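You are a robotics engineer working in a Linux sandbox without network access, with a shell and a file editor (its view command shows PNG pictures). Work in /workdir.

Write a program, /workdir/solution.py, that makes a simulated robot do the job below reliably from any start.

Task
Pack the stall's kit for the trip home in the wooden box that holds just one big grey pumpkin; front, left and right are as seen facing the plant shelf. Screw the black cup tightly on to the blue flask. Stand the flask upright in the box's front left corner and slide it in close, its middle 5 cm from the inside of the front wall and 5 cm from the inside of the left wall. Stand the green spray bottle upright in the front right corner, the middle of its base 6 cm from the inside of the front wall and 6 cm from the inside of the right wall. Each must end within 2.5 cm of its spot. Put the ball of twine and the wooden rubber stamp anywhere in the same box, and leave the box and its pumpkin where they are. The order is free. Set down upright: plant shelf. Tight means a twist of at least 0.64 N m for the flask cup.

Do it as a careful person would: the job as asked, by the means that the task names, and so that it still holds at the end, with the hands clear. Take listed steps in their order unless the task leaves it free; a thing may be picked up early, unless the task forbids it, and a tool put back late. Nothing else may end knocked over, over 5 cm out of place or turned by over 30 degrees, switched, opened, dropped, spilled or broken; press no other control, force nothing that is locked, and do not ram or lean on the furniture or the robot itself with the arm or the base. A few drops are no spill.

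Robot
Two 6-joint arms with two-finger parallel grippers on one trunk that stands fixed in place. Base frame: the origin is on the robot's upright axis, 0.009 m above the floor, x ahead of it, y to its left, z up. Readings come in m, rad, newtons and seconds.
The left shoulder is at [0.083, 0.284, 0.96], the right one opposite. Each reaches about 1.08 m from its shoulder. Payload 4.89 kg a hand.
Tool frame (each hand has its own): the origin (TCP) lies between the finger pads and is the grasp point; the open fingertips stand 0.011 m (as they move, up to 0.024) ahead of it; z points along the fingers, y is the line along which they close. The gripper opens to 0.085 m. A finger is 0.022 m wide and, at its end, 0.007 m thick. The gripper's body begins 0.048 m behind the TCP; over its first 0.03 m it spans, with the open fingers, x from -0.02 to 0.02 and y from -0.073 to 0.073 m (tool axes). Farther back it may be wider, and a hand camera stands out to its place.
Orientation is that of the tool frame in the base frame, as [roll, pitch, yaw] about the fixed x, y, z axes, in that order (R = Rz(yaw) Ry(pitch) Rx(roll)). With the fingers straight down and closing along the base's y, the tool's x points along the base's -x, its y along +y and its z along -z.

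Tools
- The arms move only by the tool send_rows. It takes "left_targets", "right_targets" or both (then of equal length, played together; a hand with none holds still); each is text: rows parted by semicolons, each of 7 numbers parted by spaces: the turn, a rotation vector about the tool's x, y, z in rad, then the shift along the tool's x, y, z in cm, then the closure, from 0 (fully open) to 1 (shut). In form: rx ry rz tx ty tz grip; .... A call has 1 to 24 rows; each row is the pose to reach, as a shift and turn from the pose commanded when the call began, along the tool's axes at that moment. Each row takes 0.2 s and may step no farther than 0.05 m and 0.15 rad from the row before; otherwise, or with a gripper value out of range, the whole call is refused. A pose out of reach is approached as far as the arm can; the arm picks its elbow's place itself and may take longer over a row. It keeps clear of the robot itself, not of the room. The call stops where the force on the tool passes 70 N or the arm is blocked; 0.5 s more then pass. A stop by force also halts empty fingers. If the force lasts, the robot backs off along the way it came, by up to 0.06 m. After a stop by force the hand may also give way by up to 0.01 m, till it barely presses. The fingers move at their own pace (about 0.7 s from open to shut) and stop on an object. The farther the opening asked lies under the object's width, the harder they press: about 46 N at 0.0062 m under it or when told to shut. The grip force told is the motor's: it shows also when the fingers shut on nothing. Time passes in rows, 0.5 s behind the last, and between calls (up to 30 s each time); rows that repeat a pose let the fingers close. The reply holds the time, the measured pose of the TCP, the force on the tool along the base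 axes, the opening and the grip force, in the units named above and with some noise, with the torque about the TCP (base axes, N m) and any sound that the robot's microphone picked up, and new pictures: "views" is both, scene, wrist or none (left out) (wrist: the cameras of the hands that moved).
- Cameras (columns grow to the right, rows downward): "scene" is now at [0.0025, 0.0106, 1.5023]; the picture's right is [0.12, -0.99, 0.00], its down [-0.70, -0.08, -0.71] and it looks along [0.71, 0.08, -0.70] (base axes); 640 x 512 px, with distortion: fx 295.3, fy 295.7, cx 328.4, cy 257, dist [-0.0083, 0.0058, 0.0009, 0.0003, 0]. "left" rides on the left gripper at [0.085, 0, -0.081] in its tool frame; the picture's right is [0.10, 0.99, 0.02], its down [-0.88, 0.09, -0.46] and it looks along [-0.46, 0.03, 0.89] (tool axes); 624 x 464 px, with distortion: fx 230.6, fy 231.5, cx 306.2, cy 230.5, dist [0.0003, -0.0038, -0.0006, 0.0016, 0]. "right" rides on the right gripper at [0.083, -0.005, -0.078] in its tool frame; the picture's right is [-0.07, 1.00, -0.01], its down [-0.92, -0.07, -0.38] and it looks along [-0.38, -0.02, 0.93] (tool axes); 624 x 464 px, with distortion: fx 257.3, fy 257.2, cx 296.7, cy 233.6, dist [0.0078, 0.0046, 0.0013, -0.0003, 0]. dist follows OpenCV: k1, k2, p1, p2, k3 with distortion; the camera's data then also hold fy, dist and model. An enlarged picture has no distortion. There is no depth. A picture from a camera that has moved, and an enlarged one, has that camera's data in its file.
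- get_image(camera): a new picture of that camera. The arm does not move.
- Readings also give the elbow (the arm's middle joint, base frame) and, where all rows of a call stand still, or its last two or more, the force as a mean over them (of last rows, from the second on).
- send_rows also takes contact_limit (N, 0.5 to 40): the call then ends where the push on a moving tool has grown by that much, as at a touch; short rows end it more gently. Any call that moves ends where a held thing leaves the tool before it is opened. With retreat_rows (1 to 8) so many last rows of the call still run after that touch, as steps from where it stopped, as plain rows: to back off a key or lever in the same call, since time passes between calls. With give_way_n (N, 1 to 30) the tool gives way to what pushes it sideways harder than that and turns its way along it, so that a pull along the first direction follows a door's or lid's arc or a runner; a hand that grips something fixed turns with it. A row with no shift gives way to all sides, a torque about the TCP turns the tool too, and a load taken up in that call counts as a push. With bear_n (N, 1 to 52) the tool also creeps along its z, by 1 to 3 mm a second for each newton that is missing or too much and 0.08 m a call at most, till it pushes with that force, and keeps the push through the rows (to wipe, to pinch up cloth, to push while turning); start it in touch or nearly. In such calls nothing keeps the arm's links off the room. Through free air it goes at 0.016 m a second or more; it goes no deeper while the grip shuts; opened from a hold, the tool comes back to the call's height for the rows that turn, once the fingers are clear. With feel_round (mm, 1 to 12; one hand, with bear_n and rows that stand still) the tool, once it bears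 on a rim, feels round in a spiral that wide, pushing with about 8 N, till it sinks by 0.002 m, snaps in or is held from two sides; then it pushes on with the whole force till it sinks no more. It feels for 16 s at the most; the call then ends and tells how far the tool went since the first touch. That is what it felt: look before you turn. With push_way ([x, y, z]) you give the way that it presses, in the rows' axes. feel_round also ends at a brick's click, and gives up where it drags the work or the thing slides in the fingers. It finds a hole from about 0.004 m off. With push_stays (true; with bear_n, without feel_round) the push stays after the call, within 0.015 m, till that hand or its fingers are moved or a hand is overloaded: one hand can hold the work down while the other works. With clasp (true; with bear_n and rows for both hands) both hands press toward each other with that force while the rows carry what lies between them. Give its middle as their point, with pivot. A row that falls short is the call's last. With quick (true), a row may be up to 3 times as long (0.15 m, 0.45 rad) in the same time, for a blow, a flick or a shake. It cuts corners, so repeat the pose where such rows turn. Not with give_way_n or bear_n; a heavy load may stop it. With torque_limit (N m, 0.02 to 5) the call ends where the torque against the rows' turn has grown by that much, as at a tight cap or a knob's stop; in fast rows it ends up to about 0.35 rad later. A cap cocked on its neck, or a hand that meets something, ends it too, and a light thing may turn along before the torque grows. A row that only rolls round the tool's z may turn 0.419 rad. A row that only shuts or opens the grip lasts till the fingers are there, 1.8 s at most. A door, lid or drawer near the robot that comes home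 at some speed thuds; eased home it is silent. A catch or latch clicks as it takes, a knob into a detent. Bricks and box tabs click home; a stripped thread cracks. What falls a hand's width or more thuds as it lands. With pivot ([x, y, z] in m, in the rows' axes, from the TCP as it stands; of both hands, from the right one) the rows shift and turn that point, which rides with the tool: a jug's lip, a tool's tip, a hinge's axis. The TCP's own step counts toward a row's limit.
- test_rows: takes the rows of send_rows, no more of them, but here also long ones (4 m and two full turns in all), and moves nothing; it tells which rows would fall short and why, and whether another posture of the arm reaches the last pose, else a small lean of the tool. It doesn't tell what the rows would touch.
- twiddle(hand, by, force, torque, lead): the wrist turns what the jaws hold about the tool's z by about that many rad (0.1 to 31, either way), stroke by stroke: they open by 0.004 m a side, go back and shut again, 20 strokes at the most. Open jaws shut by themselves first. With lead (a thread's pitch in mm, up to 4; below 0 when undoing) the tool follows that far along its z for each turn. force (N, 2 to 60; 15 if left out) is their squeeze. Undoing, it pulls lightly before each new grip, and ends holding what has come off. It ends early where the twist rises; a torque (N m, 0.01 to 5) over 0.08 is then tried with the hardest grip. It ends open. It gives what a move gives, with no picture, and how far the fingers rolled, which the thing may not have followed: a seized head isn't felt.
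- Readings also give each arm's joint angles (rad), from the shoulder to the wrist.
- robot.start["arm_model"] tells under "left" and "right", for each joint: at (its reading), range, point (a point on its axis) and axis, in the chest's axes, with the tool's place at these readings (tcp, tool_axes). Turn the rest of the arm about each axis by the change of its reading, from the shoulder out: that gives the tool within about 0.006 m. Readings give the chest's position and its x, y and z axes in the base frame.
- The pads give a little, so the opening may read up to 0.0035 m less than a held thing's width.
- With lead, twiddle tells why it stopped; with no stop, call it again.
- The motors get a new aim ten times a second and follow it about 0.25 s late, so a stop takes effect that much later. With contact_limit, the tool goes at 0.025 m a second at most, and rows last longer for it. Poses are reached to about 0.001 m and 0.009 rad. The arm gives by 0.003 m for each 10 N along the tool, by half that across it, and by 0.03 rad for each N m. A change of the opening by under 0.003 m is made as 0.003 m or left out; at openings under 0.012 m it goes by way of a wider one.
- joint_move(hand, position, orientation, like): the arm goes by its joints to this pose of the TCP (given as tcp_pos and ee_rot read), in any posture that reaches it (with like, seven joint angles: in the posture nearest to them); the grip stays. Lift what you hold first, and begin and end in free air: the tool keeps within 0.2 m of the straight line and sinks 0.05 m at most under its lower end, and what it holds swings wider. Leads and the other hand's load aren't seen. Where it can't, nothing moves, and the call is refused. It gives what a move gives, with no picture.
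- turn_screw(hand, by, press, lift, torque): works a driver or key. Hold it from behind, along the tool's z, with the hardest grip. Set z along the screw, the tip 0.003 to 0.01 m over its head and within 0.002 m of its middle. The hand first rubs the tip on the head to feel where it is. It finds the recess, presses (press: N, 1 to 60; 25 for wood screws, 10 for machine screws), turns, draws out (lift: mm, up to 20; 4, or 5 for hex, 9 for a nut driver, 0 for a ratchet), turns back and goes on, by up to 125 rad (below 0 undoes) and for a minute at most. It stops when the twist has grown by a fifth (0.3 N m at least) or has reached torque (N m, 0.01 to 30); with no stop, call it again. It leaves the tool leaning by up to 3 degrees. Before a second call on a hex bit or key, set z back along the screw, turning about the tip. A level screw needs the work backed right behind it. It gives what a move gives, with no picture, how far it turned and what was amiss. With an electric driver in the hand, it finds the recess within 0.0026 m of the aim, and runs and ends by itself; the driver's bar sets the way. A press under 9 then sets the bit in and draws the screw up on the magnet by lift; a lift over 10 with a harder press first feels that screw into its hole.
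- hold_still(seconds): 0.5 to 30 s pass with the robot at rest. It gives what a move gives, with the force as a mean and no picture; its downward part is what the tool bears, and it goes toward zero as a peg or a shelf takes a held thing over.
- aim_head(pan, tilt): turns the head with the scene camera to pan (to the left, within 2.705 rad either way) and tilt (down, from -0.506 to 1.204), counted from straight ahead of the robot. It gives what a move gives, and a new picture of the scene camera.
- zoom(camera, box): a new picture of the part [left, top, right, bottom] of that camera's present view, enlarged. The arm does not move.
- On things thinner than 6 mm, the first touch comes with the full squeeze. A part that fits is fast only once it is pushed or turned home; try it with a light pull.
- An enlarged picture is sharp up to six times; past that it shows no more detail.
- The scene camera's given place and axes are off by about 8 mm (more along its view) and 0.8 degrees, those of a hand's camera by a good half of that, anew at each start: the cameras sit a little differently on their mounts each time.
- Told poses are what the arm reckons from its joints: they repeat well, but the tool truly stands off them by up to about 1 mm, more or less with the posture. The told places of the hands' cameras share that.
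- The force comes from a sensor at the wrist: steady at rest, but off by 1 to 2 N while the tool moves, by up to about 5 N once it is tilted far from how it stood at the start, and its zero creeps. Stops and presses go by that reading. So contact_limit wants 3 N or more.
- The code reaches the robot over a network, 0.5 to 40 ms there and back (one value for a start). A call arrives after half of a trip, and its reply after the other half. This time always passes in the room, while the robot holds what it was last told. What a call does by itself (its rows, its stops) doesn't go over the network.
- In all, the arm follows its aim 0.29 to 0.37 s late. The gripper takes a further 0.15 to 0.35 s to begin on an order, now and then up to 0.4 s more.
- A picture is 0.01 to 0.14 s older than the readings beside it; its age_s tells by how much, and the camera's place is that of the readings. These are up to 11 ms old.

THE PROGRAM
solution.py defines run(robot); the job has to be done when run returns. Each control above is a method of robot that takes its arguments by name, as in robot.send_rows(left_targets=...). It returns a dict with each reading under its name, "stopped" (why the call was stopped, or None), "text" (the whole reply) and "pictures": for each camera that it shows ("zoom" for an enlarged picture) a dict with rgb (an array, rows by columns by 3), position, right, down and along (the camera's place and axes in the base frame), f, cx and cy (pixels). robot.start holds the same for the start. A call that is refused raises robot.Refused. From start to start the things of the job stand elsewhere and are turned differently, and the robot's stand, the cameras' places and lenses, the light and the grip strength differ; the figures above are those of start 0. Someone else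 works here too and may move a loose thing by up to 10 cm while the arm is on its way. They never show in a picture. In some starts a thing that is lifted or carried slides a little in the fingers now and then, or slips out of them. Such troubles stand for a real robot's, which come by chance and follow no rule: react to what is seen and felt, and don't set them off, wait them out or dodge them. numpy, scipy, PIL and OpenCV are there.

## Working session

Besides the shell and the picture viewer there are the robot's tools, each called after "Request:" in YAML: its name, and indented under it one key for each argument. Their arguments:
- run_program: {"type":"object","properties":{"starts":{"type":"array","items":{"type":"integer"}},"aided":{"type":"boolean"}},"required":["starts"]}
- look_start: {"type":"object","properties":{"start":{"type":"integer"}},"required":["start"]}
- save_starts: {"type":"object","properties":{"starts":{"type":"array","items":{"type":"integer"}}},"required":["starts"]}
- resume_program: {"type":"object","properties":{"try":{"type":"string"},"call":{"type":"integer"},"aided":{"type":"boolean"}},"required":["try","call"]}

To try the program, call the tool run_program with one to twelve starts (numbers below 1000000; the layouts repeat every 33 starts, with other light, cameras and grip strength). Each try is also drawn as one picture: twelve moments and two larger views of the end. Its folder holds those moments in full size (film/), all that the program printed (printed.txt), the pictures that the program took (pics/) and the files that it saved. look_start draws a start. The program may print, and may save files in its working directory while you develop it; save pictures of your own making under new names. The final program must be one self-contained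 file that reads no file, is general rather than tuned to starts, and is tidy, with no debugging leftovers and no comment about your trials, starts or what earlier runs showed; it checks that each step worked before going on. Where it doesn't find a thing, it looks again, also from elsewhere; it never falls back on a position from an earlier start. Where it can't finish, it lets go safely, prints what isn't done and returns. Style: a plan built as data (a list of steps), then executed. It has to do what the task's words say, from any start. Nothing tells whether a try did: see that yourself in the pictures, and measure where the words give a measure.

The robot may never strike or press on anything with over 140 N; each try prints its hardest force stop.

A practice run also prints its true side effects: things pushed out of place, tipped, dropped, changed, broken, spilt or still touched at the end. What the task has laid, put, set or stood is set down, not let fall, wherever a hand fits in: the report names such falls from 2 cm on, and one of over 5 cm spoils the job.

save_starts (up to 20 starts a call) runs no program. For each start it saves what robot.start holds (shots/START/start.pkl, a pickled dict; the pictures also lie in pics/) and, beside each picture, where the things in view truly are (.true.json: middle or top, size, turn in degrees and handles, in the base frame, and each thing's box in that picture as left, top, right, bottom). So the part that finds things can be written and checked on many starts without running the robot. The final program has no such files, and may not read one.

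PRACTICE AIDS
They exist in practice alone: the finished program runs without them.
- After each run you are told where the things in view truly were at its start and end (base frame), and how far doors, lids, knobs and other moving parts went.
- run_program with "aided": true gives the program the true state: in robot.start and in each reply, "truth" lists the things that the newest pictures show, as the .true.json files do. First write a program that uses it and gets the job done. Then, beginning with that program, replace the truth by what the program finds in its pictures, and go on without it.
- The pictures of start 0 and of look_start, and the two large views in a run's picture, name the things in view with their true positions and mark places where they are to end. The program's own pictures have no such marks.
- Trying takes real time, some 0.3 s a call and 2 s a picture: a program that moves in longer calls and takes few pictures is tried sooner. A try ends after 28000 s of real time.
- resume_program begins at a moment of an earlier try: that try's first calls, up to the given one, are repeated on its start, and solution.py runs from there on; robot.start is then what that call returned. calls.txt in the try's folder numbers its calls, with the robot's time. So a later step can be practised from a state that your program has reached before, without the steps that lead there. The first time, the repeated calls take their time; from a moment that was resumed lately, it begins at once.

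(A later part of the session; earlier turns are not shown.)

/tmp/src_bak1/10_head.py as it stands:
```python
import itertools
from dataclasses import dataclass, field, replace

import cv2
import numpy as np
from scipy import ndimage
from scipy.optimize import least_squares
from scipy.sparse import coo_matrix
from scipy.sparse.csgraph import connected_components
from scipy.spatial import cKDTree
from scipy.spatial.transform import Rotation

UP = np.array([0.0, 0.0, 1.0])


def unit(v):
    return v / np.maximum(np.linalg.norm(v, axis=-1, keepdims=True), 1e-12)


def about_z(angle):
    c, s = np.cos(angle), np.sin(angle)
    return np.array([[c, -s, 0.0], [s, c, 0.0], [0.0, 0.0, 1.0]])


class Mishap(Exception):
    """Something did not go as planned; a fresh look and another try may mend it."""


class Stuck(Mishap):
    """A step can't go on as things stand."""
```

```bash
cd /workdir/dev; wc -l src/*.py; cat build.sh; cat src/10_head.py src/15_things.py
```

```text
   40 src/10_head.py
  144 src/15_things.py
  131 src/20_view.py
   70 src/30_stereo.py
  178 src/40_room.py
  295 src/50_find.py
  161 src/60_arm.py
  225 src/70_plan.py
  284 src/80_skills.py
  188 src/90_steps.py
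 1716 total
#!/bin/bash
# build.sh dev [extra.py] | final
cd /workdir/dev
if [ "$1" = final ]; then cat src/*.py | grep -v '^ *trace(' > ../solution.py
else cat src/*.py wrap.py $2 > ../solution.py; fi
cat src/*.py wrap.py > sol_all.py
python -c "import ast;ast.parse(open('/workdir/solution.py').read())" && wc -l ../solution.py
import itertools
from contextlib import suppress
from dataclasses import dataclass, field, replace

import cv2
import numpy as np
from scipy import ndimage
from scipy.optimize import least_squares
from scipy.sparse import coo_matrix
from scipy.sparse.csgraph import connected_components
from scipy.spatial import cKDTree
from scipy.spatial.transform import Rotation

UP = np.array([0.0, 0.0, 1.0])


def unit(v):
    return v / np.maximum(np.linalg.norm(v, axis=-1, keepdims=True), 1e-12)


def about_z(angle):
    c, s = np.cos(angle), np.sin(angle)
    return np.array([[c, -s, 0.0], [s, c, 0.0], [0.0, 0.0, 1.0]])


def distances(points, xy):
    """How far the points lie from a place, seen from above."""
    return np.linalg.norm(points[..., :2] - xy[:2], axis=-1)


def ramp(value, zero, one):
    return np.clip((value - zero) / (one - zero), 0.0, 1.0)


class Mishap(Exception):
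    """Something did not go as planned; a fresh look and another try may mend it."""


class Stuck(Mishap):
    """A step can't go on as things stand."""


# ---------------------------------------------------------------- the things

@dataclass(frozen=True)
class Part:
    """A convex stack of rings, with its colour if that is plain.

    A ring is its height, half length, half width and lengthwise offset.
    The rings are ellipses at a power of 2 and grow boxier above it.
    """
    colour: str
    rings: tuple
    power: float = 2.0

    def raised(self, height):
        return replace(self, rings=tuple((ring[0] + height, *ring[1:]) for ring in self.rings))

    def points(self, count=40, spacing=1.0):
        """Points round each ring, and round more rings put in between at that spacing."""
        known = np.array(self.rings).T
        heights = np.union1d(known[0], np.arange(known[0, 0], known[0, -1], spacing))[:, None]
        long, wide, offset = (np.interp(heights, known[0], size) for size in known[1:])
        angle = np.linspace(0, 2 * np.pi, count, endpoint=False)
        x, y = [np.cos(angle), np.sin(angle)] / np.linalg.norm([np.cos(angle), np.sin(angle)], self.power, 0)
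        return np.stack(np.broadcast_arrays(long * x + offset, wide * y, heights), -1).reshape(-1, 3)


def turned(colour, *profile):
    """A round part, from pairs of height and radius."""
    return Part(colour, tuple((height, radius, radius, 0) for height, radius in profile))


@dataclass(frozen=True)
class Grip:
    height: float
    width: float


@dataclass(frozen=True, eq=False)
class Kind:
    """A thing's parts, from its foot up, and where the fingers take it when it stands and when it lies."""
    name: str
    parts: tuple
    grip: Grip
    fallen_grip: Grip
    flat_sided: bool = False
    soft: bool = False

    @property
    def height(self):
        return self.parts[-1].rings[-1][0]


CUP_SEAT = 0.199
CUP_SHELL = turned("black", (0.001, 0.037), (0.058, 0.033), (0.064, 0.0305), (0.066, 0.026))
FLASK_BODY = (turned(None, (0.0, 0.038), (0.014, 0.038)),
              turned("blue", (0.014, 0.0375), (0.19, 0.0375), (0.197, 0.032)))

CUP = Kind("cup", (CUP_SHELL,), Grip(0.034, 0.072), Grip(0.034, 0.072))
FLASK = Kind("flask", (*FLASK_BODY, turned("blue", (0.197, 0.0285), (0.251, 0.0285))),
             Grip(0.225, 0.057), Grip(0.165, 0.075))
SHUT_FLASK = Kind("flask", (*FLASK_BODY, CUP_SHELL.raised(CUP_SEAT)), Grip(0.234, 0.072), Grip(0.165, 0.075))
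SPRAY = Kind("spray bottle",
             (Part("green", ((0.002, 0.038, 0.023, 0), (0.01, 0.041, 0.026, 0), (0.075, 0.041, 0.026, 0),
                             (0.095, 0.035, 0.024, 0), (0.138, 0.015, 0.015, 0)), 2.6),
              turned("green", (0.138, 0.014), (0.162, 0.014)),
              turned(None, (0.162, 0.017), (0.19, 0.017)),
              Part(None, ((0.155, 0.006, 0.007, 0.042), (0.219, 0.012, 0.008, 0.045)), 8),
              Part("white", ((0.187, 0.008, 0.0118, -0.033), (0.202, 0.041, 0.0118, 0.004),
                             (0.223, 0.0365, 0.0118, 0.008)), 12)),
             Grip(0.21, 0.024), Grip(0.169, 0.034), flat_sided=True)
TWINE = Kind("ball of twine",
             (turned("tan", *((0.0342 * (1 - np.cos(a)), 0.036 * np.sin(a))
                              for a in np.linspace(0.05, np.pi - 0.05, 9))),),
             Grip(0.033, 0.072), Grip(0.033, 0.072), soft=True)
STAMP = Kind("rubber stamp",
             (Part("tan", ((0.0, 0.031, 0.016, 0), (0.017, 0.031, 0.016, 0)), 12),
              turned("tan", (0.018, 0.008), (0.062, 0.0155), (0.073, 0.011), (0.078, 0.003))),
             Grip(0.057, 0.031), Grip(0.057, 0.031))


@dataclass(frozen=True, eq=False)
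class Thing:
    """A thing as last seen: the middle of its foot, its axes (z from foot to top) and its scale."""
    kind: Kind
    foot: np.ndarray
    axes: np.ndarray
    scale: float = 1.0

    @property
    def upright(self):
        return self.axes[2, 2] > 0.95

    @property
    def yaw(self):
        """The direction in which it is long, seen from above."""
        x, y, _ = self.axes[:, 0 if self.upright else 2]
        return np.arctan2(y, x)

    @property
    def sided(self):
        """Whether the fingers have to close across that direction."""
        return self.kind.flat_sided or not self.upright

    @property
    def bottom(self):
        return self.surface(0.02)[:, 2].min()

    @property
    def radius(self):
        return distances(self.surface(0.02), self.grip_point).max()

    @property
    def middle(self):
        return self.place(UP * self.kind.height / 2)

    @property
    def grip(self):
        return self.kind.grip if self.upright else self.kind.fallen_grip

    @property
    def grip_point(self):
        return self.place(UP * self.grip.height)

    @property
    def grip_width(self):
        return self.scale * self.grip.width

    def place(self, local):
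        return self.foot + self.scale * local @ self.axes.T

    def surface(self, spacing, colour=None):
        """Points all over it, or over its parts of one colour."""
        parts = [part for part in self.kind.parts if colour in (None, part.colour)]
        return self.place(np.concatenate([part.points(round(0.24 / spacing), spacing) for part in parts]))

    def carried(self, before, after):
        """The thing once the hand that holds it has gone from one stance to another."""
        turn = hand_axes(after) @ hand_axes(before).T
        return replace(self, foot=after[:3] + turn @ (self.foot - before[:3]), axes=turn @ self.axes)

    def resting_at(self, height):
        return replace(self, foot=self.foot + (height - self.bottom) * UP)
```

```bash
cd /workdir/dev; cat src/70_plan.py
```

```text
# ---------------------------------------------------------------- planning

HEADINGS = np.radians(np.arange(-210, 211, 15))
LEANS = np.radians([0, -15, 15, -30, 30, -45, 45])
TIPPING_LEANS = np.radians(np.arange(-56, 57, 8))
BANKS = np.radians([0, -10, 10, -20, 20, -30, 30, -40, 40])
STANDOFF = 0.085
TRAVEL_HEIGHT = 0.32
NO_GO = 100.0
VOXEL = 2 * CELL


def opening_for(thing):
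    return min(JAW, thing.grip_width + (0.036 if thing.upright else 0.018))


@dataclass(frozen=True)
class Transfer:
    """One hand takes a thing in one stance and sets it down in another, coming down by drop."""
    arm: Arm
    thing: Thing
    pick: np.ndarray
    put: np.ndarray
    drop: float
    cost: float
    tips_up: bool = False

    def carried(self, stance):
        return self.thing.carried(self.pick, stance)


def gripping(thing, heading, lean, bank=0.0):
    """Stances with the fingers round the thing, drawn back so far that their tips clear the ground."""
    stance = stance_at(thing.grip_point, heading, lean, bank)
    slopes = np.abs(hand_axes(stance)[..., 2, :])
    depth = slopes @ [0.011, opening_for(thing) / 2 + 0.004, FINGERTIP * min(1.0, 1.45 - thing.grip_width / 0.1)]
    over = np.maximum(depth + 0.003 - (thing.grip_point[2] - thing.bottom), 0.0)
    return backed(stance, (over / slopes[..., 2])[..., None])


def tipping(thing, pick):
    """Stances that turn a fallen thing upright. Its foot bears on the ground till it is most of the way up."""
    tilt = np.arccos(thing.axes[2, 2]) * np.sign(np.cos(pick[3] - thing.yaw))
    shares = np.linspace(0, 1, 8)
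    stances = pick + shares[:, None] * [0, 0, 0, 0, tilt, -pick[5]]
    sunk = thing.bottom - np.array([thing.carried(pick, stance).bottom for stance in stances])
    return shifted(stances, (sunk + np.interp(shares, (0, 0.1, 0.55, 1), (0, 0.004, 0.004, 0.1)))[:, None] * UP)


class Planner:
    """Chooses stances and ways by how far they keep the arm from the room and from its own limits."""

    def __init__(self, room, without=None):
        self.room = room
        heights = room.obstacles(without).reshape(MAP_SHAPE[0] // 2, 2, -1, 2).max((1, 3))
        self.origin = np.append(MAP_ORIGIN + CELL / 2, room.table - 0.05)
        levels = self.origin[2] + VOXEL * np.arange(80)
        squares = np.clip(levels - heights[..., None], 0, 0.12).astype(np.float32) ** 2
        bowl = -(VOXEL * np.arange(-12, 13)) ** 2
        for shape in ((-1, 1, 1), (1, -1, 1)):
            squares = ndimage.grey_erosion(squares, structure=bowl.reshape(shape))
        self.field = np.sqrt(squares)

    def mind(self, arm):
        """Counts that arm, as it stands, as part of the room."""
        offsets = np.stack(np.indices((25, 25, 25)), -1).reshape(-1, 3) - 12
        for centre, radius in zip(*arm.body(arm.stance, arm.opening)[:2]):
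            index = np.rint((centre - self.origin) / VOXEL).astype(int) + offsets
            index = np.clip(index, 0, np.array(self.field.shape) - 2)
            gaps = np.linalg.norm(self.origin + VOXEL * index - centre, axis=1) - radius
            np.minimum.at(self.field, tuple(index.T), gaps)
        return self

    def clearance(self, points):
        index = np.moveaxis((points - self.origin) / VOXEL, -1, 0)
        return ndimage.map_coordinates(self.field, index, order=1, mode="nearest")

    def strain(self, arm, stance, opening, load=None, margin=0.035):
        """A cost for each stance: nothing when it is roomy, over NO_GO when it can't be taken."""
        centres, radii, slack = arm.body(stance, opening)
        gaps = self.clearance(centres) - radii
        cost = np.sum(ramp(gaps, margin, 0) ** 2, -1) + 2 * ramp(slack, 0.03, 0) ** 2
        least = np.minimum(gaps.min(-1) - 0.005, slack)
        if load is not None:
            gap = self.clearance(stance[..., None, :3] + load @ np.swapaxes(hand_axes(stance), -1, -2)).min(-1)
            cost += 6 * ramp(gap, margin, 0) ** 2
            least = np.minimum(least, gap - 0.008)
        return cost + NO_GO * (least < 0) * (1 - 20 * least)

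    def reaching(self, arm, stance, opening, rise):
        """The cost of coming into each stance along the fingers and of rising straight up from it."""
        return (self.strain(arm, stance, opening) + self.strain(arm, backed(stance, STANDOFF), opening + 0.02)
                + self.strain(arm, shifted(stance, rise * UP), opening, margin=0.01) + 2 * stance[..., 4] ** 2)

    def standing_costs(self, arm, thing, spots, rise, leans):
        """Stances that hold the thing on the spots, and their costs, by lean, heading and spot."""
        heights = gripping(thing, 0.0, leans)[:, 2, None, None, None] - thing.bottom
        stances = stance_at(spots + heights * UP, HEADINGS[:, None], leans[:, None, None])
        return stances, self.reaching(arm, stances, opening_for(thing), rise)

    def leans(self, thing):
        return LEANS[:5] if thing.sided else LEANS

    def transfer(self, arm, thing, spots, drop, extra=0.0, leans=None):
        """The best way for this arm to stand the thing on one of the spots; extra is by heading and spot."""
        leans = self.leans(thing) if leans is None else leans
        headings = thing.yaw + np.pi * np.arange(-2, 3) if thing.sided else HEADINGS
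        picks = gripping(thing, headings, leans[:, None])
        puts, put_costs = self.standing_costs(arm, thing, spots, drop, leans)
        costs = (self.reaching(arm, picks, opening_for(thing), 0.06)[:, :, None, None]
                 + 0.25 * np.abs(headings[:, None] - HEADINGS)[:, :, None]
                 + 0.1 * np.abs(headings - arm.swing(thing.foot))[:, None, None]
                 + (put_costs + extra)[:, None])
        lean, first, second, spot = np.unravel_index(costs.argmin(), costs.shape)
        return Transfer(arm, thing, picks[lean, first], puts[lean, second, spot], drop, costs.min())

    def onward_costs(self, arm, thing, spots, goals, drop, extra):
        """By heading and spot: what it costs the arm to take the thing on from there to a goal."""
        leans = self.leans(thing)
        last = (self.standing_costs(arm, thing, goals, drop, leans)[1] + extra).min((1, 2))
        costs = (self.standing_costs(arm, thing, spots, 0.06, leans)[1] + last[:, None, None]).min(0)
        alike = (np.abs(np.sin(HEADINGS[:, None] - HEADINGS)) < 0.01) | (not thing.sided)
        return np.where(alike[:, :, None], costs, np.inf).min(1)

    def crowding(self, thing, spots):
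        """A cost for each spot by how near the thing would stand to others there, or to the table's edge."""
        edge = turned(None, (0.04, thing.radius)).points(16)
        gap = self.clearance(spots[:, None] + np.vstack([edge, edge * [0.5, 0.5, 1]])).min(1)
        brink = ramp(self.room.from_edge(spots), 0.16, 0.06) * (3 if thing.kind is TWINE else 1)
        return 4 * ramp(gap, 0.035, 0.015) + NO_GO * (gap < 0.015) + brink

    def righting(self, arm, thing, spots, extra):
        """The best way for this arm to take up a fallen thing and stand it on one of the spots."""
        opening, skin = opening_for(thing), cKDTree(thing.surface(0.008))
        palm = hand_balls(opening)[hand_balls(opening)[:, 2] < -0.05]
        banks = BANKS if abs(thing.axes[2, 2]) < 0.2 else BANKS[:1]
        best = Transfer(arm, thing, None, None, LIFT, np.inf)
        for heading, lean in itertools.product(thing.yaw + np.pi * np.arange(-2, 3), TIPPING_LEANS):
            picks = gripping(thing, heading, lean, banks)
            gaps = skin.query(picks[:, None, :3] + palm[:, :3] @ np.swapaxes(hand_axes(picks), 1, 2))[0] - palm[:, 3]
            shallow = np.linalg.norm(picks[:, :3] - thing.grip_point, axis=1)
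            costs = (self.reaching(arm, picks, opening, 0.0) + 3 * banks ** 2 + 300 * shallow
                     + NO_GO * ((gaps.min(1) < 0.002) | (shallow > 0.017)))
            if costs.min() >= NO_GO:
                continue
            path = tipping(thing, picks[costs.argmin()])
            height = path[-1, 2] - thing.carried(path[0], path[-1]).bottom
            puts = stance_at(spots + height * UP, HEADINGS[:, None], path[-1, 4])
            costs = (costs.min() + self.strain(arm, path, opening).sum() + self.reaching(arm, puts, opening, LIFT)
                     + 0.5 * np.abs(HEADINGS[:, None] - heading) + extra)
            if costs.min() < best.cost:
                best = Transfer(arm, thing, path[0], puts.reshape(-1, 6)[costs.argmin()], LIFT, costs.min(), True)
        return best

    def side_holds(self, arm, spots):
        """For a flask on each spot: the best stance that holds it from the side, and its cost."""
        bearing = np.arctan2(*(spots - arm.base).T[1::-1])
        options = np.array(list(itertools.product((0.15, 0.17), np.radians(np.arange(-50, 31, 10)),
                                                  np.radians((80, 72)))))
        height, turn, lean = options.T[:, :, None]
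        stances = stance_at(spots + height[..., None] * UP, bearing + turn, lean)
        stances = backed(stances, 0.016 * np.cos(lean)[..., None])
        costs = sum(self.strain(arm, backed(stances, back), JAW) for back in (0, 0.06, 0.12))
        costs += 0.5 * np.abs(turn + 0.15) + 3 * np.cos(lean) + 10 * (height - 0.15)
        return stances[costs.argmin(0), np.arange(len(spots))], costs.min(0)

    def twisting(self, arm, spots):
        """For a flask on each spot: the cost of rolling this hand about over its cup."""
        headings = arm.swing(spots) + np.linspace(-2.6, 2.6, 12)[:, None]
        stances = stance_at(spots + UP * SHUT_FLASK.grip.height, headings, 0.0)
        return self.reaching(arm, stances, JAW, 0.1).max(0)

    def viewpoint(self, arm, place, height, tried):
        """A stance that high over the table, unlike those tried, that shows the place; and its cost."""
        heading, lean, aim = (grid.ravel() for grid in
                              np.meshgrid(HEADINGS, (-0.2, 0.0, 0.2, 0.4, 0.6), (0.05, 0.2, 0.35)))
        x, _, z = np.moveaxis(hand_axes(stance_at(place, heading, lean)), -1, 0)
        ray = np.cos(aim)[:, None] * z - np.sin(aim)[:, None] * x
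        near = place - 0.085 * x + 0.08 * z
        distance = (near[:, 2] - self.room.table - height) / ray[:, 2]
        stances = stance_at(near - distance[:, None] * ray, heading, lean)
        costs = sum(self.strain(arm, shifted(stances, side * 0.035 * x), JAW + 0.04) for side in (-1, 1))
        costs += 6 * (lean + aim - 0.38) ** 2 + 0.15 * np.abs(heading - arm.stance[3]) + lean ** 2
        sight = place - np.linspace(0.07, 0.3, 12)[:, None, None] * ray
        costs += 2 * ramp(self.clearance(sight).min(0), 0.04, 0.0)
        for stance in tried:
            costs += 4 * ramp(np.linalg.norm((stances - stance) * [3, 3, 3, 1, 1, 1], axis=1), 1.5, 0.0)
        return stances[costs.argmin()], costs.min()

    def route(self, arm, start, goal, opening, load=None):
        """Stances that lead from start to goal: high up with an empty hand, low with a load."""
        shares = np.linspace(0, 1, 16, endpoint=False)[:, None] + 1 / 32

        def costs(vias):
            ends = [np.broadcast_to(end, (len(vias), 1, 6)) for end in (start, goal)]
            corners = np.concatenate([ends[0], vias, ends[1]], 1)
            legs = np.diff(corners, axis=1)
            path = corners[:, :-1, None] + shares * legs[:, :, None]
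            flat = np.linalg.norm(legs * [1, 1, 0, 0.12, 0.25, 0.25], axis=-1)
            height = path[..., 2] - self.room.table
            level = 4 * ramp(height, TRAVEL_HEIGHT, 0.24) if load is None else 2 * np.maximum(height, 0)
            strain = self.strain(arm, path, opening, load, margin=0.045)
            total = (1 + 4 * strain.mean(-1)) * (np.hypot(flat, legs[..., 2]) + 0.01) + level.mean(-1) * flat
            return total.sum(1), strain.max((1, 2))

        def arch(first, second, pull):
            vias = np.array([start, (start + goal) / 2, goal])
            vias[:, 2] = np.maximum(vias[:, 2], self.room.table + np.array([first, max(first, second), second]))
            vias[:, :2] += pull * unit(arm.base[:2] - vias[:, :2])
            return vias

        heights = (0.0, 0.16, 0.24, 0.33, 0.39, 0.46)
        trials = np.array([arch(*shape) for shape in itertools.product(heights, heights, (0.0, 0.05, 0.1))])
        chance = np.random.default_rng(0)
        for spread in (0.1, 0.1, 0.07, 0.05, 0.04, 0.03, 0.02, 0.015, 0.01, 0.0):
            total, worst = costs(trials)
            best, worst = trials[total.argmin()], worst[total.argmin()]
            jumps = chance.normal(0, spread, (90, 3, 6)) * [1, 1, 0.7, 3, 1.5 * (load is None), 0]
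            trials = np.concatenate([[best], best + jumps * (chance.random((90, 3, 1)) < 0.6)])
        at_ends = self.strain(arm, np.array([start, goal]), opening, load, margin=0.045).max()
        if worst >= max(NO_GO, 1.1 * at_ends):
            raise Mishap(f"no clear way for the {arm.side} arm")
        return [*best, goal]
```

```bash
cd /workdir/dev; cat src/80_skills.py src/90_steps.py
```

```text
# ---------------------------------------------------------------- skills

SWEEPS = {"left": ((0.64, 0.15, 1.12, 0.0, 0.0), (0.68, 0.22, 1.12, 1.4, 0.0), (0.62, 0.35, 1.12, 0.0, -0.35),
                   (0.68, 0.48, 1.12, -1.4, 0.0), (0.64, 0.55, 1.12, 0.0, 0.0), (0.6, 0.35, 1.14, 0.0, 0.3)),
          "right": ((0.55, 0.03, 1.12, 1.2, -0.2), (0.77, -0.2, 1.08, 1.4, 0.0), (0.8, -0.2, 1.1, 0.0, 0.3),
                    (0.77, -0.3, 1.08, -1.4, 0.0), (0.72, -0.25, 1.12, 0.0, 0.0))}
SWEEP_SHIFTS = ((0.0, 0.0, 0.0), (-0.04, -0.1, 0.03), (-0.08, 0.06, 0.03))
WIDE_SPAN, CLOSE_SPAN = 0.045, 0.026
LOOK_HEIGHT = TRAVEL_HEIGHT + 0.01
LIFT = 0.05
BOX_DROP = BOX_DEPTH + 0.04


class Packer:
    """The robot's skills: looking, carrying and screwing."""

    def __init__(self, robot):
        readings = dict(robot.start)
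        self.arms = self.left, self.right = [Arm(robot, side, readings) for side in ("left", "right")]
        self.room = None
        self.carrying = None
        self.ways_out = {}

    def other(self, arm):
        return self.right if arm is self.left else self.left

    def travel(self, arm, stance):
        planner = Planner(self.room).mind(self.other(arm))
        arm.follow(*planner.route(arm, arm.stance, stance, arm.opening))

    def resting(self, arm):
        return np.linalg.norm(arm.stance - arm.rest) < 0.05

    def send_to_rest(self, arm):
        if not self.resting(arm):
            self.travel(arm, arm.rest)

    # looking

    def sweep(self, arm, shift):
        """Looks over the work on this arm's side from high up, and learns the camera's errors from it."""
        self.other(arm).follow(self.other(arm).rest)
        triangles = []
        for *place, heading, lean in SWEEPS[arm.side]:
            station = stance_at(np.add(place, shift), heading, lean)
            arm.follow(station)
            triangles.append(arm.triangle(station, WIDE_SPAN))
        mount = solve_mount([views[0] for views in triangles])
        if mount is not None:
            arm.mount = mount
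        for view in itertools.chain(*triangles):
            view.remount(arm.mount)
        look = Look.joined([Look.from_triangle(views) for views in triangles])
        paving = look.colours[np.abs(look.points[:, 2]) < 0.1]
        if len(paving) > 1000:
            arm.white = np.median(paving, axis=0) / np.median(paving, axis=0).mean()
        trace("sweep", arm.side, arm.mount, arm.white)
        return look

    def sweep_for(self, arm, what, finder):
        """Sweeps, if need be from other stations too, till the finder makes something of the points."""
        for shift in SWEEP_SHIFTS:
            look = self.sweep(arm, shift)
            if found := finder(look.points):
                return found, look
        raise Stuck(f"the {what} was not seen")

    def survey(self):
        box, box_look = self.sweep_for(self.right, "box", find_box)
        levels, table_look = self.sweep_for(self.left, "table", flat_levels)
        room = self.room = Room(levels[0], box)
        room.absorb(table_look.points)
        room.absorb(box_look.points[~room.on_table[cells(box_look.points)]])
        finder = Finder(room, table_look, self.left.white)
        for kind in (FLASK, SPRAY, CUP, TWINE, STAMP):
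            if thing := finder.find(kind.name):
                room.note(thing)
        room.mark_wares()
        trace("room", self.room)

    def look_at(self, place, height, name, tried):
        """Looks for a thing round the place with whichever hand does so best, and renews the map there."""
        planner = Planner(self.room, without=name)
        options = {arm: planner.viewpoint(arm, place, height, tried) for arm in self.arms}
        arm = min(options, key=lambda arm: options[arm][1] + (not self.resting(self.other(arm))))
        stance, cost = options[arm]
        trace("look", name, arm.side, stance, cost)
        if cost >= NO_GO:
            return None
        tried.append(stance)
        self.send_to_rest(self.other(arm))
        self.travel(arm, stance)
        look = Look.from_triangle(arm.triangle(stance, WIDE_SPAN))
        if thing := Finder(self.room, look, arm.white).find(name):
            self.room.note(thing)
        self.room.absorb(look.points[distances(look.points, place) < 0.25])
        trace("found", thing)
        return thing

    def locate(self, kind):
        """Finds the thing anew: where it was, also from closer by, and else all over table and box."""
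        looks = [(place, LOOK_HEIGHT) for place in self.room.search_places()]
        if last := self.room.things.get(kind.name):
            low = min(LOOK_HEIGHT, kind.height + 0.13)
            looks.sort(key=lambda look: distances(look[0], last.middle))
            looks[:0] = [(last.middle, height) for height in (LOOK_HEIGHT, low, LOOK_HEIGHT, low)]
        tried = []
        for place, height in looks:
            thing = self.look_at(place, height, kind.name, tried)
            if thing and distances(thing.middle, place) > 0.12:
                thing = self.look_at(thing.middle, LOOK_HEIGHT, kind.name, [])
            if thing:
                return thing
        raise Stuck(f"the {kind.name} was not found")

    def recheck(self, arm, thing):
        """How far the thing under the load stands off its known place, by the hand's last picture."""
        view, load = arm.picture(), self.carrying.carried(arm.stance)
        view.hide(replace(load, scale=1.08 * load.scale).surface(0.01))
        seen, share = fit_outline(thing, [view], arm.white)
        trace("under", seen, share)
        if share < 0.42 or distances(seen.foot, thing.foot) > 0.006:
            raise Mishap(f"the {thing.kind.name} is not where it was")
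        return seen.foot - thing.foot

    # carrying

    def blocked(self, arm, stances, points, thing):
        """Whether any of the points, but for the thing's own, are in the hand's way."""
        points = points[~self.room.footprint(thing, 0.01)[cells(points)] & (points[:, 2] > thing.bottom + 0.015)]
        centres, radii, _ = arm.body(stances, arm.opening)
        counts = cKDTree(points).query_ball_point(centres, radii - 0.002, return_length=True)
        trace("blocked", counts.max())
        return counts.max() > 120

    def reach_for(self, arm, thing, stance, standoff=STANDOFF):
        """Looks at the thing from close by and puts the open fingers round it. Gives both as they now are."""
        name = thing.kind.name
        arm.grip(opening_for(thing))
        self.travel(arm, backed(stance, standoff))
        look = Look.from_triangle(arm.triangle(backed(stance, standoff), CLOSE_SPAN))
        seen = Finder(self.room, look, arm.white).find(name)
        trace("close", seen)
        if seen is None:
            raise Mishap(f"the {name} is not where it was")
        if seen.upright and thing.upright:
            seen = replace(seen, kind=thing.kind)
        self.room.note(seen)
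        turn = (seen.yaw - thing.yaw + np.pi / 2) % np.pi - np.pi / 2 if thing.sided else 0.0
        if (distances(seen.grip_point, thing.grip_point) > 0.015 or abs(turn) > 0.3
                or seen.axes[:, 2] @ thing.axes[:, 2] < 0.9):
            raise Mishap(f"the {name} has moved")
        stance = stance + [*(seen.grip_point - thing.grip_point), turn, 0.0, 0.0]
        if self.blocked(arm, backed(stance, np.linspace(0, standoff, 8)[:, None]), look.points, seen):
            self.room.absorb(look.points[distances(look.points, seen.foot) < 0.15])
            raise Mishap(f"something is in the way to the {name}")
        self.ways_out[arm] = backed(stance, standoff)
        arm.follow(self.ways_out[arm], settle=1)
        if arm.follow(stance, step=0.005, contact_limit=6):
            raise Mishap(f"the {arm.side} hand met something on its way to the {name}")
        return seen, stance

    def check_hold(self, arm, thing):
        trace("hold", arm.side, arm.opening, arm.read("grip_force"), arm.read("force"))
        if not arm.holds(thing):
            raise Mishap(f"the {thing.kind.name} is not in the {arm.side} hand")

    def haul(self, transfer, start, goal):
        """The way between two stances with the transfer's thing in the hand."""
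        arm, thing, pick = transfer.arm, transfer.thing, transfer.pick
        planner = Planner(self.room, without=thing.kind.name).mind(self.other(arm))
        return planner.route(arm, start, goal, thing.grip_width, (thing.surface(0.025) - pick[:3]) @ hand_axes(pick))

    def fetch(self, transfer):
        """Takes the thing and brings it over its goal. Gives the stance in which it should come to rest."""
        arm = transfer.arm
        trace("transfer", transfer)
        self.send_to_rest(self.other(arm))
        thing, pick = self.reach_for(arm, transfer.thing, transfer.pick)
        transfer = replace(transfer, thing=thing, pick=pick)
        lift = tipping(thing, pick)[1:] if transfer.tips_up else [shifted(pick, LIFT * UP)]
        way = self.haul(transfer, lift[-1], shifted(transfer.put, transfer.drop * UP))
        arm.grip(0.72 * thing.grip_width if thing.kind.soft else 0.0, views="wrist")
        gripped = arm.picture()
        self.check_hold(arm, thing)
        self.carrying = transfer

        def slide_on(stances, step):
            view = arm.view(*stances, step=step)
            self.check_hold(arm, thing)
            trace("slide", slide_between(gripped, thing, view, transfer.carried(arm.stance)))
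            return slide_between(gripped, thing, view, transfer.carried(arm.stance))

        if slide_on(lift, 0.012) > 0.011:
            raise Mishap(f"the {thing.kind.name} slid in the fingers")
        return shifted(transfer.put, slide_on(way, 0.03) * UP)

    def set_down(self, stance, slide_to=None):
        """Lowers the load till it rests, about at this stance; slides it on to a spot if given, and lets go."""
        arm, thing = self.carrying.arm, self.carrying.thing
        touched = (arm.follow(shifted(stance, 0.025 * UP), step=0.008, contact_limit=6)
                   or arm.follow(shifted(stance, -0.04 * UP), step=0.002, contact_limit=4))
        trace("down", touched, arm.stance - stance, arm.read("force"))
        if not touched or arm.stance[2] > stance[2] + 0.018:
            raise Mishap(f"the {thing.kind.name} did not come to rest where it should")
        if slide_to is not None:
            offset = (slide_to - self.carrying.carried(arm.stance).foot) * [1, 1, 0]
            arm.follow(shifted(arm.stance, offset), step=0.003, contact_limit=6)
        self.let_go()

    def carry(self, transfer, slide_to=None):
        self.set_down(self.fetch(transfer), slide_to)

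    def put_back(self):
        """Lowers the load where it was taken from or, failing that, where it is."""
        transfer = self.carrying
        arm = transfer.arm
        if distances(arm.stance, transfer.pick) > 0.005:
            with suppress(Mishap):
                if distances(arm.stance, transfer.put) < 0.04:
                    arm.follow(shifted(transfer.put, transfer.drop * UP), step=0.012)
                arm.follow(*self.haul(transfer, arm.stance, shifted(transfer.pick, 1.5 * LIFT * UP)), step=0.03)
        arm.follow(shifted(arm.stance, (transfer.pick[2] - 0.04 - arm.stance[2]) * UP), step=0.003, contact_limit=4)

    def let_go(self):
        """Releases the load, and notes where it is to be looked for."""
        transfer, self.carrying = self.carrying, None
        arm, thing = transfer.arm, transfer.carried(transfer.arm.stance)
        ground = np.nan_to_num(self.room.ground(thing.foot), nan=self.room.table)
        self.room.note(thing.resting_at(ground))
        self.ways_out[arm] = backed(arm.stance, STANDOFF)
        self.withdraw(arm, opening_for(thing))

    def withdraw(self, arm, opening=JAW):
        """Opens the fingers and draws them back from what they were round."""
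        if arm in self.ways_out:
            arm.grip(opening)
            arm.follow(self.ways_out.pop(arm), step=0.015)

    def recover(self):
        """After a mishap: puts back what is still in a hand, and draws both hands clear."""
        if self.carrying is not None:
            with suppress(Mishap):
                if self.carrying.arm.holds(self.carrying.thing):
                    self.put_back()
            with suppress(Mishap):
                self.let_go()
        for arm in self.arms:
            with suppress(Mishap):
                self.withdraw(arm)

    # screwing

    def twist(self, arm, torque):
        """Rolls the shut hand on slowly till the twist is as asked, or the pads slip just short of that."""
        rows = [(0, 0, 0.016 * row, 0, 0, 0) for row in range(1, ROWS_PER_CALL + 1)]
        for _ in range(5):
            if arm.send(rows, torque_limit=max(torque - arm.read("ft_torque")[2], 0.1)):
                trace("twist", arm.readings["text"])
                return
        if arm.read("ft_torque")[2] < 0.75 * torque:
            raise Mishap("the cup did not come tight")

    def tighten(self, flask, hold, torque):
        """The right hand holds the flask while the left screws its cup down to that torque."""
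        left, right = self.arms
        flask, _ = self.reach_for(right, flask, hold, standoff=0.12)
        right.grip(0.0)
        self.check_hold(right, flask)
        self.reach_for(left, flask, stance_at(flask.grip_point, left.swing(flask.foot), 0.0))
        trace("mark", "twiddle")
        reply = left.call("twiddle", hand=left.side, by=20, force=15, torque=0.08, lead=3)
        trace("twiddle", reply["text"], right.read("ft_torque"))
        if reply["fingers rolled"] < 1.5:
            left.call("twiddle", hand=left.side, by=-4, force=30, torque=2, lead=-3)
            raise Mishap("the cup did not run down its thread")
        left.grip(0.0)
        self.check_hold(left, flask)
        self.twist(left, torque)
        self.ways_out[left] = backed(left.stance, STANDOFF)
        self.withdraw(left)
        self.withdraw(right)


# ---------------------------------------------------------------- the steps
# A step's advance() looks, then either tells that the step is done or makes the next move toward it.

def relay(packer, planner, thing, goals, goal_costs=0.0, spot_costs=lambda spots: 0.0):
    """The left hand brings the thing to a spot on the table from which the right one can box it."""
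    spots = np.vstack([packer.room.table_spots(thing.radius), thing.foot])
    costs = planner.crowding(thing, spots) + 2 * distances(spots, thing.foot) + spot_costs(spots)
    near = np.argsort(distances(spots, packer.right.base) + (costs >= NO_GO))[:90]
    onward = planner.onward_costs(packer.right, thing, spots[near], goals, BOX_DROP, goal_costs)
    return planner.transfer(packer.left, thing, spots[near], LIFT, costs[near] + onward)


def make_room(packer, thing):
    """Moves a tall neighbour of the thing out of the hand's way."""
    for other in list(packer.room.things.values()):
        if (other.kind.height > 0.2 and 0 < distances(other.foot, thing.foot) < 0.17
                and not packer.room.box.holds(other)):
            other = packer.locate(other.kind)
            transfer = relay(packer, Planner(packer.room, without=other.kind.name), other,
                             packer.room.box.spot(0.07, 0.0)[None],
                             spot_costs=lambda spots: NO_GO * (distances(spots, thing.foot) < 0.19))
            if transfer.cost < NO_GO:
                return packer.carry(transfer)
    raise Stuck(f"no hand can get at the {thing.kind.name}")


def into_box(packer, thing, goals, goal_costs=0.0, slide_to=None):
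    """Makes the next move that brings the thing to one of the goals in the box."""
    planner = Planner(packer.room, without=thing.kind.name)
    direct = min((planner.transfer(arm, thing, goals, BOX_DROP, goal_costs) for arm in packer.arms),
                 key=lambda transfer: transfer.cost)
    staged = relay(packer, planner, thing, goals, goal_costs)
    trace("costs", direct.cost, staged.cost)
    worth_staging = (staged.cost + 2 < direct.cost and distances(staged.put, thing.foot) > 0.08
                     and not packer.room.box.holds(thing))
    if direct.cost < NO_GO and not worth_staging:
        packer.carry(direct, slide_to)
    elif staged.cost < NO_GO:
        packer.carry(staged)
    else:
        make_room(packer, thing)


@dataclass(frozen=True)
class Survey:
    what: str
    after: tuple = ()
    lasting = True

    def advance(self, packer):
        packer.survey()
        return True


@dataclass(frozen=True)
class ScrewOn:
    what: str
    after: tuple
    torque: float
    lasting = True

    def advance(self, packer):
        room, flask = packer.room, packer.locate(FLASK)
        planner = Planner(room, without=FLASK.name)

        def bench_costs(spots):
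            return planner.side_holds(packer.right, spots)[1] + planner.twisting(packer.left, spots)

        here = bench_costs(flask.foot[None])[0]
        trace("bench", here)
        if here > 8:
            transfer = relay(packer, planner, flask, room.box.spot(0.07, 0.085)[None], spot_costs=bench_costs)
            if transfer.cost < min(here, NO_GO):
                return packer.carry(transfer)
            if here >= NO_GO:
                return make_room(packer, flask)
        if flask.kind is not SHUT_FLASK:
            return self.put_cup_on(packer, flask)
        packer.tighten(flask, planner.side_holds(packer.right, flask.foot[None])[0][0], self.torque)
        return True

    def put_cup_on(self, packer, flask):
        room, cup = packer.room, packer.locate(CUP)
        over = flask.place(UP * CUP_SEAT) + STANDOFF * UP
        transfer = Planner(room, without=CUP.name).transfer(packer.left, cup, over[None], 0.0, leans=LEANS[:5])
        if transfer.cost >= NO_GO:
            return make_room(packer, cup)
        seat = packer.fetch(replace(transfer, put=shifted(transfer.put, -STANDOFF * UP), drop=STANDOFF))
        seat = shifted(seat, packer.recheck(packer.left, flask))
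        packer.left.follow(shifted(seat, STANDOFF * UP))
        packer.set_down(seat)
        del room.things[CUP.name]
        room.note(replace(flask, kind=SHUT_FLASK))


@dataclass(frozen=True)
class StandInCorner:
    what: str
    after: tuple
    kind: Kind
    side: int
    gap: float
    slide: float = 0.0
    lasting = False

    def spot(self, box, gap):
        return box.spot(gap, self.side * (box.width / 2 - gap))

    def advance(self, packer):
        box, thing = packer.room.box, packer.locate(self.kind)
        if distances(thing.foot, self.spot(box, self.gap)) < 0.015:
            return True
        into_box(packer, thing, self.spot(box, self.gap + self.slide)[None],
                 slide_to=self.spot(box, self.gap) if self.slide else None)


@dataclass(frozen=True)
class PutInBox:
    what: str
    after: tuple
    kind: Kind
    lasting = False

    def advance(self, packer):
        box, thing = packer.room.box, packer.locate(self.kind)
        if box.holds(thing):
            return True
        goals = np.array([box.spot(back, left) for back in np.arange(0.15, 0.26, 0.02)
                          for left in np.arange(-0.09, 0.091, 0.03)])
        into_box(packer, thing, goals, Planner(packer.room, without=self.kind.name).crowding(thing, goals))


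@dataclass(frozen=True)
class ClearHands:
    what: str
    after: tuple
    lasting = False

    def advance(self, packer):
        for arm in packer.arms:
            packer.send_to_rest(arm)
        return True


LEFT, RIGHT = 1, -1
SURVEY = Survey("look over the table and the box")
SCREW = ScrewOn("screw the cup tightly on to the flask", (SURVEY,), torque=0.95)
PLAN = [
    SURVEY,
    SCREW,
    StandInCorner("stand the flask in the front left corner", (SCREW,), SHUT_FLASK, LEFT, gap=0.05, slide=0.02),
    PutInBox("put the ball of twine in the box", (SURVEY,), TWINE),
    PutInBox("put the rubber stamp in the box", (SURVEY,), STAMP),
    StandInCorner("stand the spray bottle in the front right corner", (SURVEY,), SPRAY, RIGHT, gap=0.06),
    ClearHands("draw the hands clear", (SURVEY,)),
]


def carry_out(step, packer):
    """Looks and acts in turn till the step is seen to be done. Gives the reason if it can't be."""
    reason = "it took too many tries"
    for _ in range(9):
        try:
            if step.advance(packer):
                return None
        except Stuck as stuck:
            trace("mishap", "STUCK", str(stuck))
            return str(stuck)
        except Mishap as mishap:
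            reason = str(mishap)
            trace("mishap", reason)
            packer.recover()
    return reason


def run(robot):
    """Goes through the plan twice: the second round checks the work and takes up what is left."""
    packer = Packer(robot)
    undone = dict.fromkeys(PLAN, "an earlier step is not done")
    for step in PLAN * 2:
        if not any(undone[earlier] for earlier in step.after) and (undone[step] or not step.lasting):
            trace("step", step.what)
            undone[step] = carry_out(step, packer)
    for step, reason in undone.items():
        if reason:
            print(f"Not done: {step.what} ({reason}).")
```

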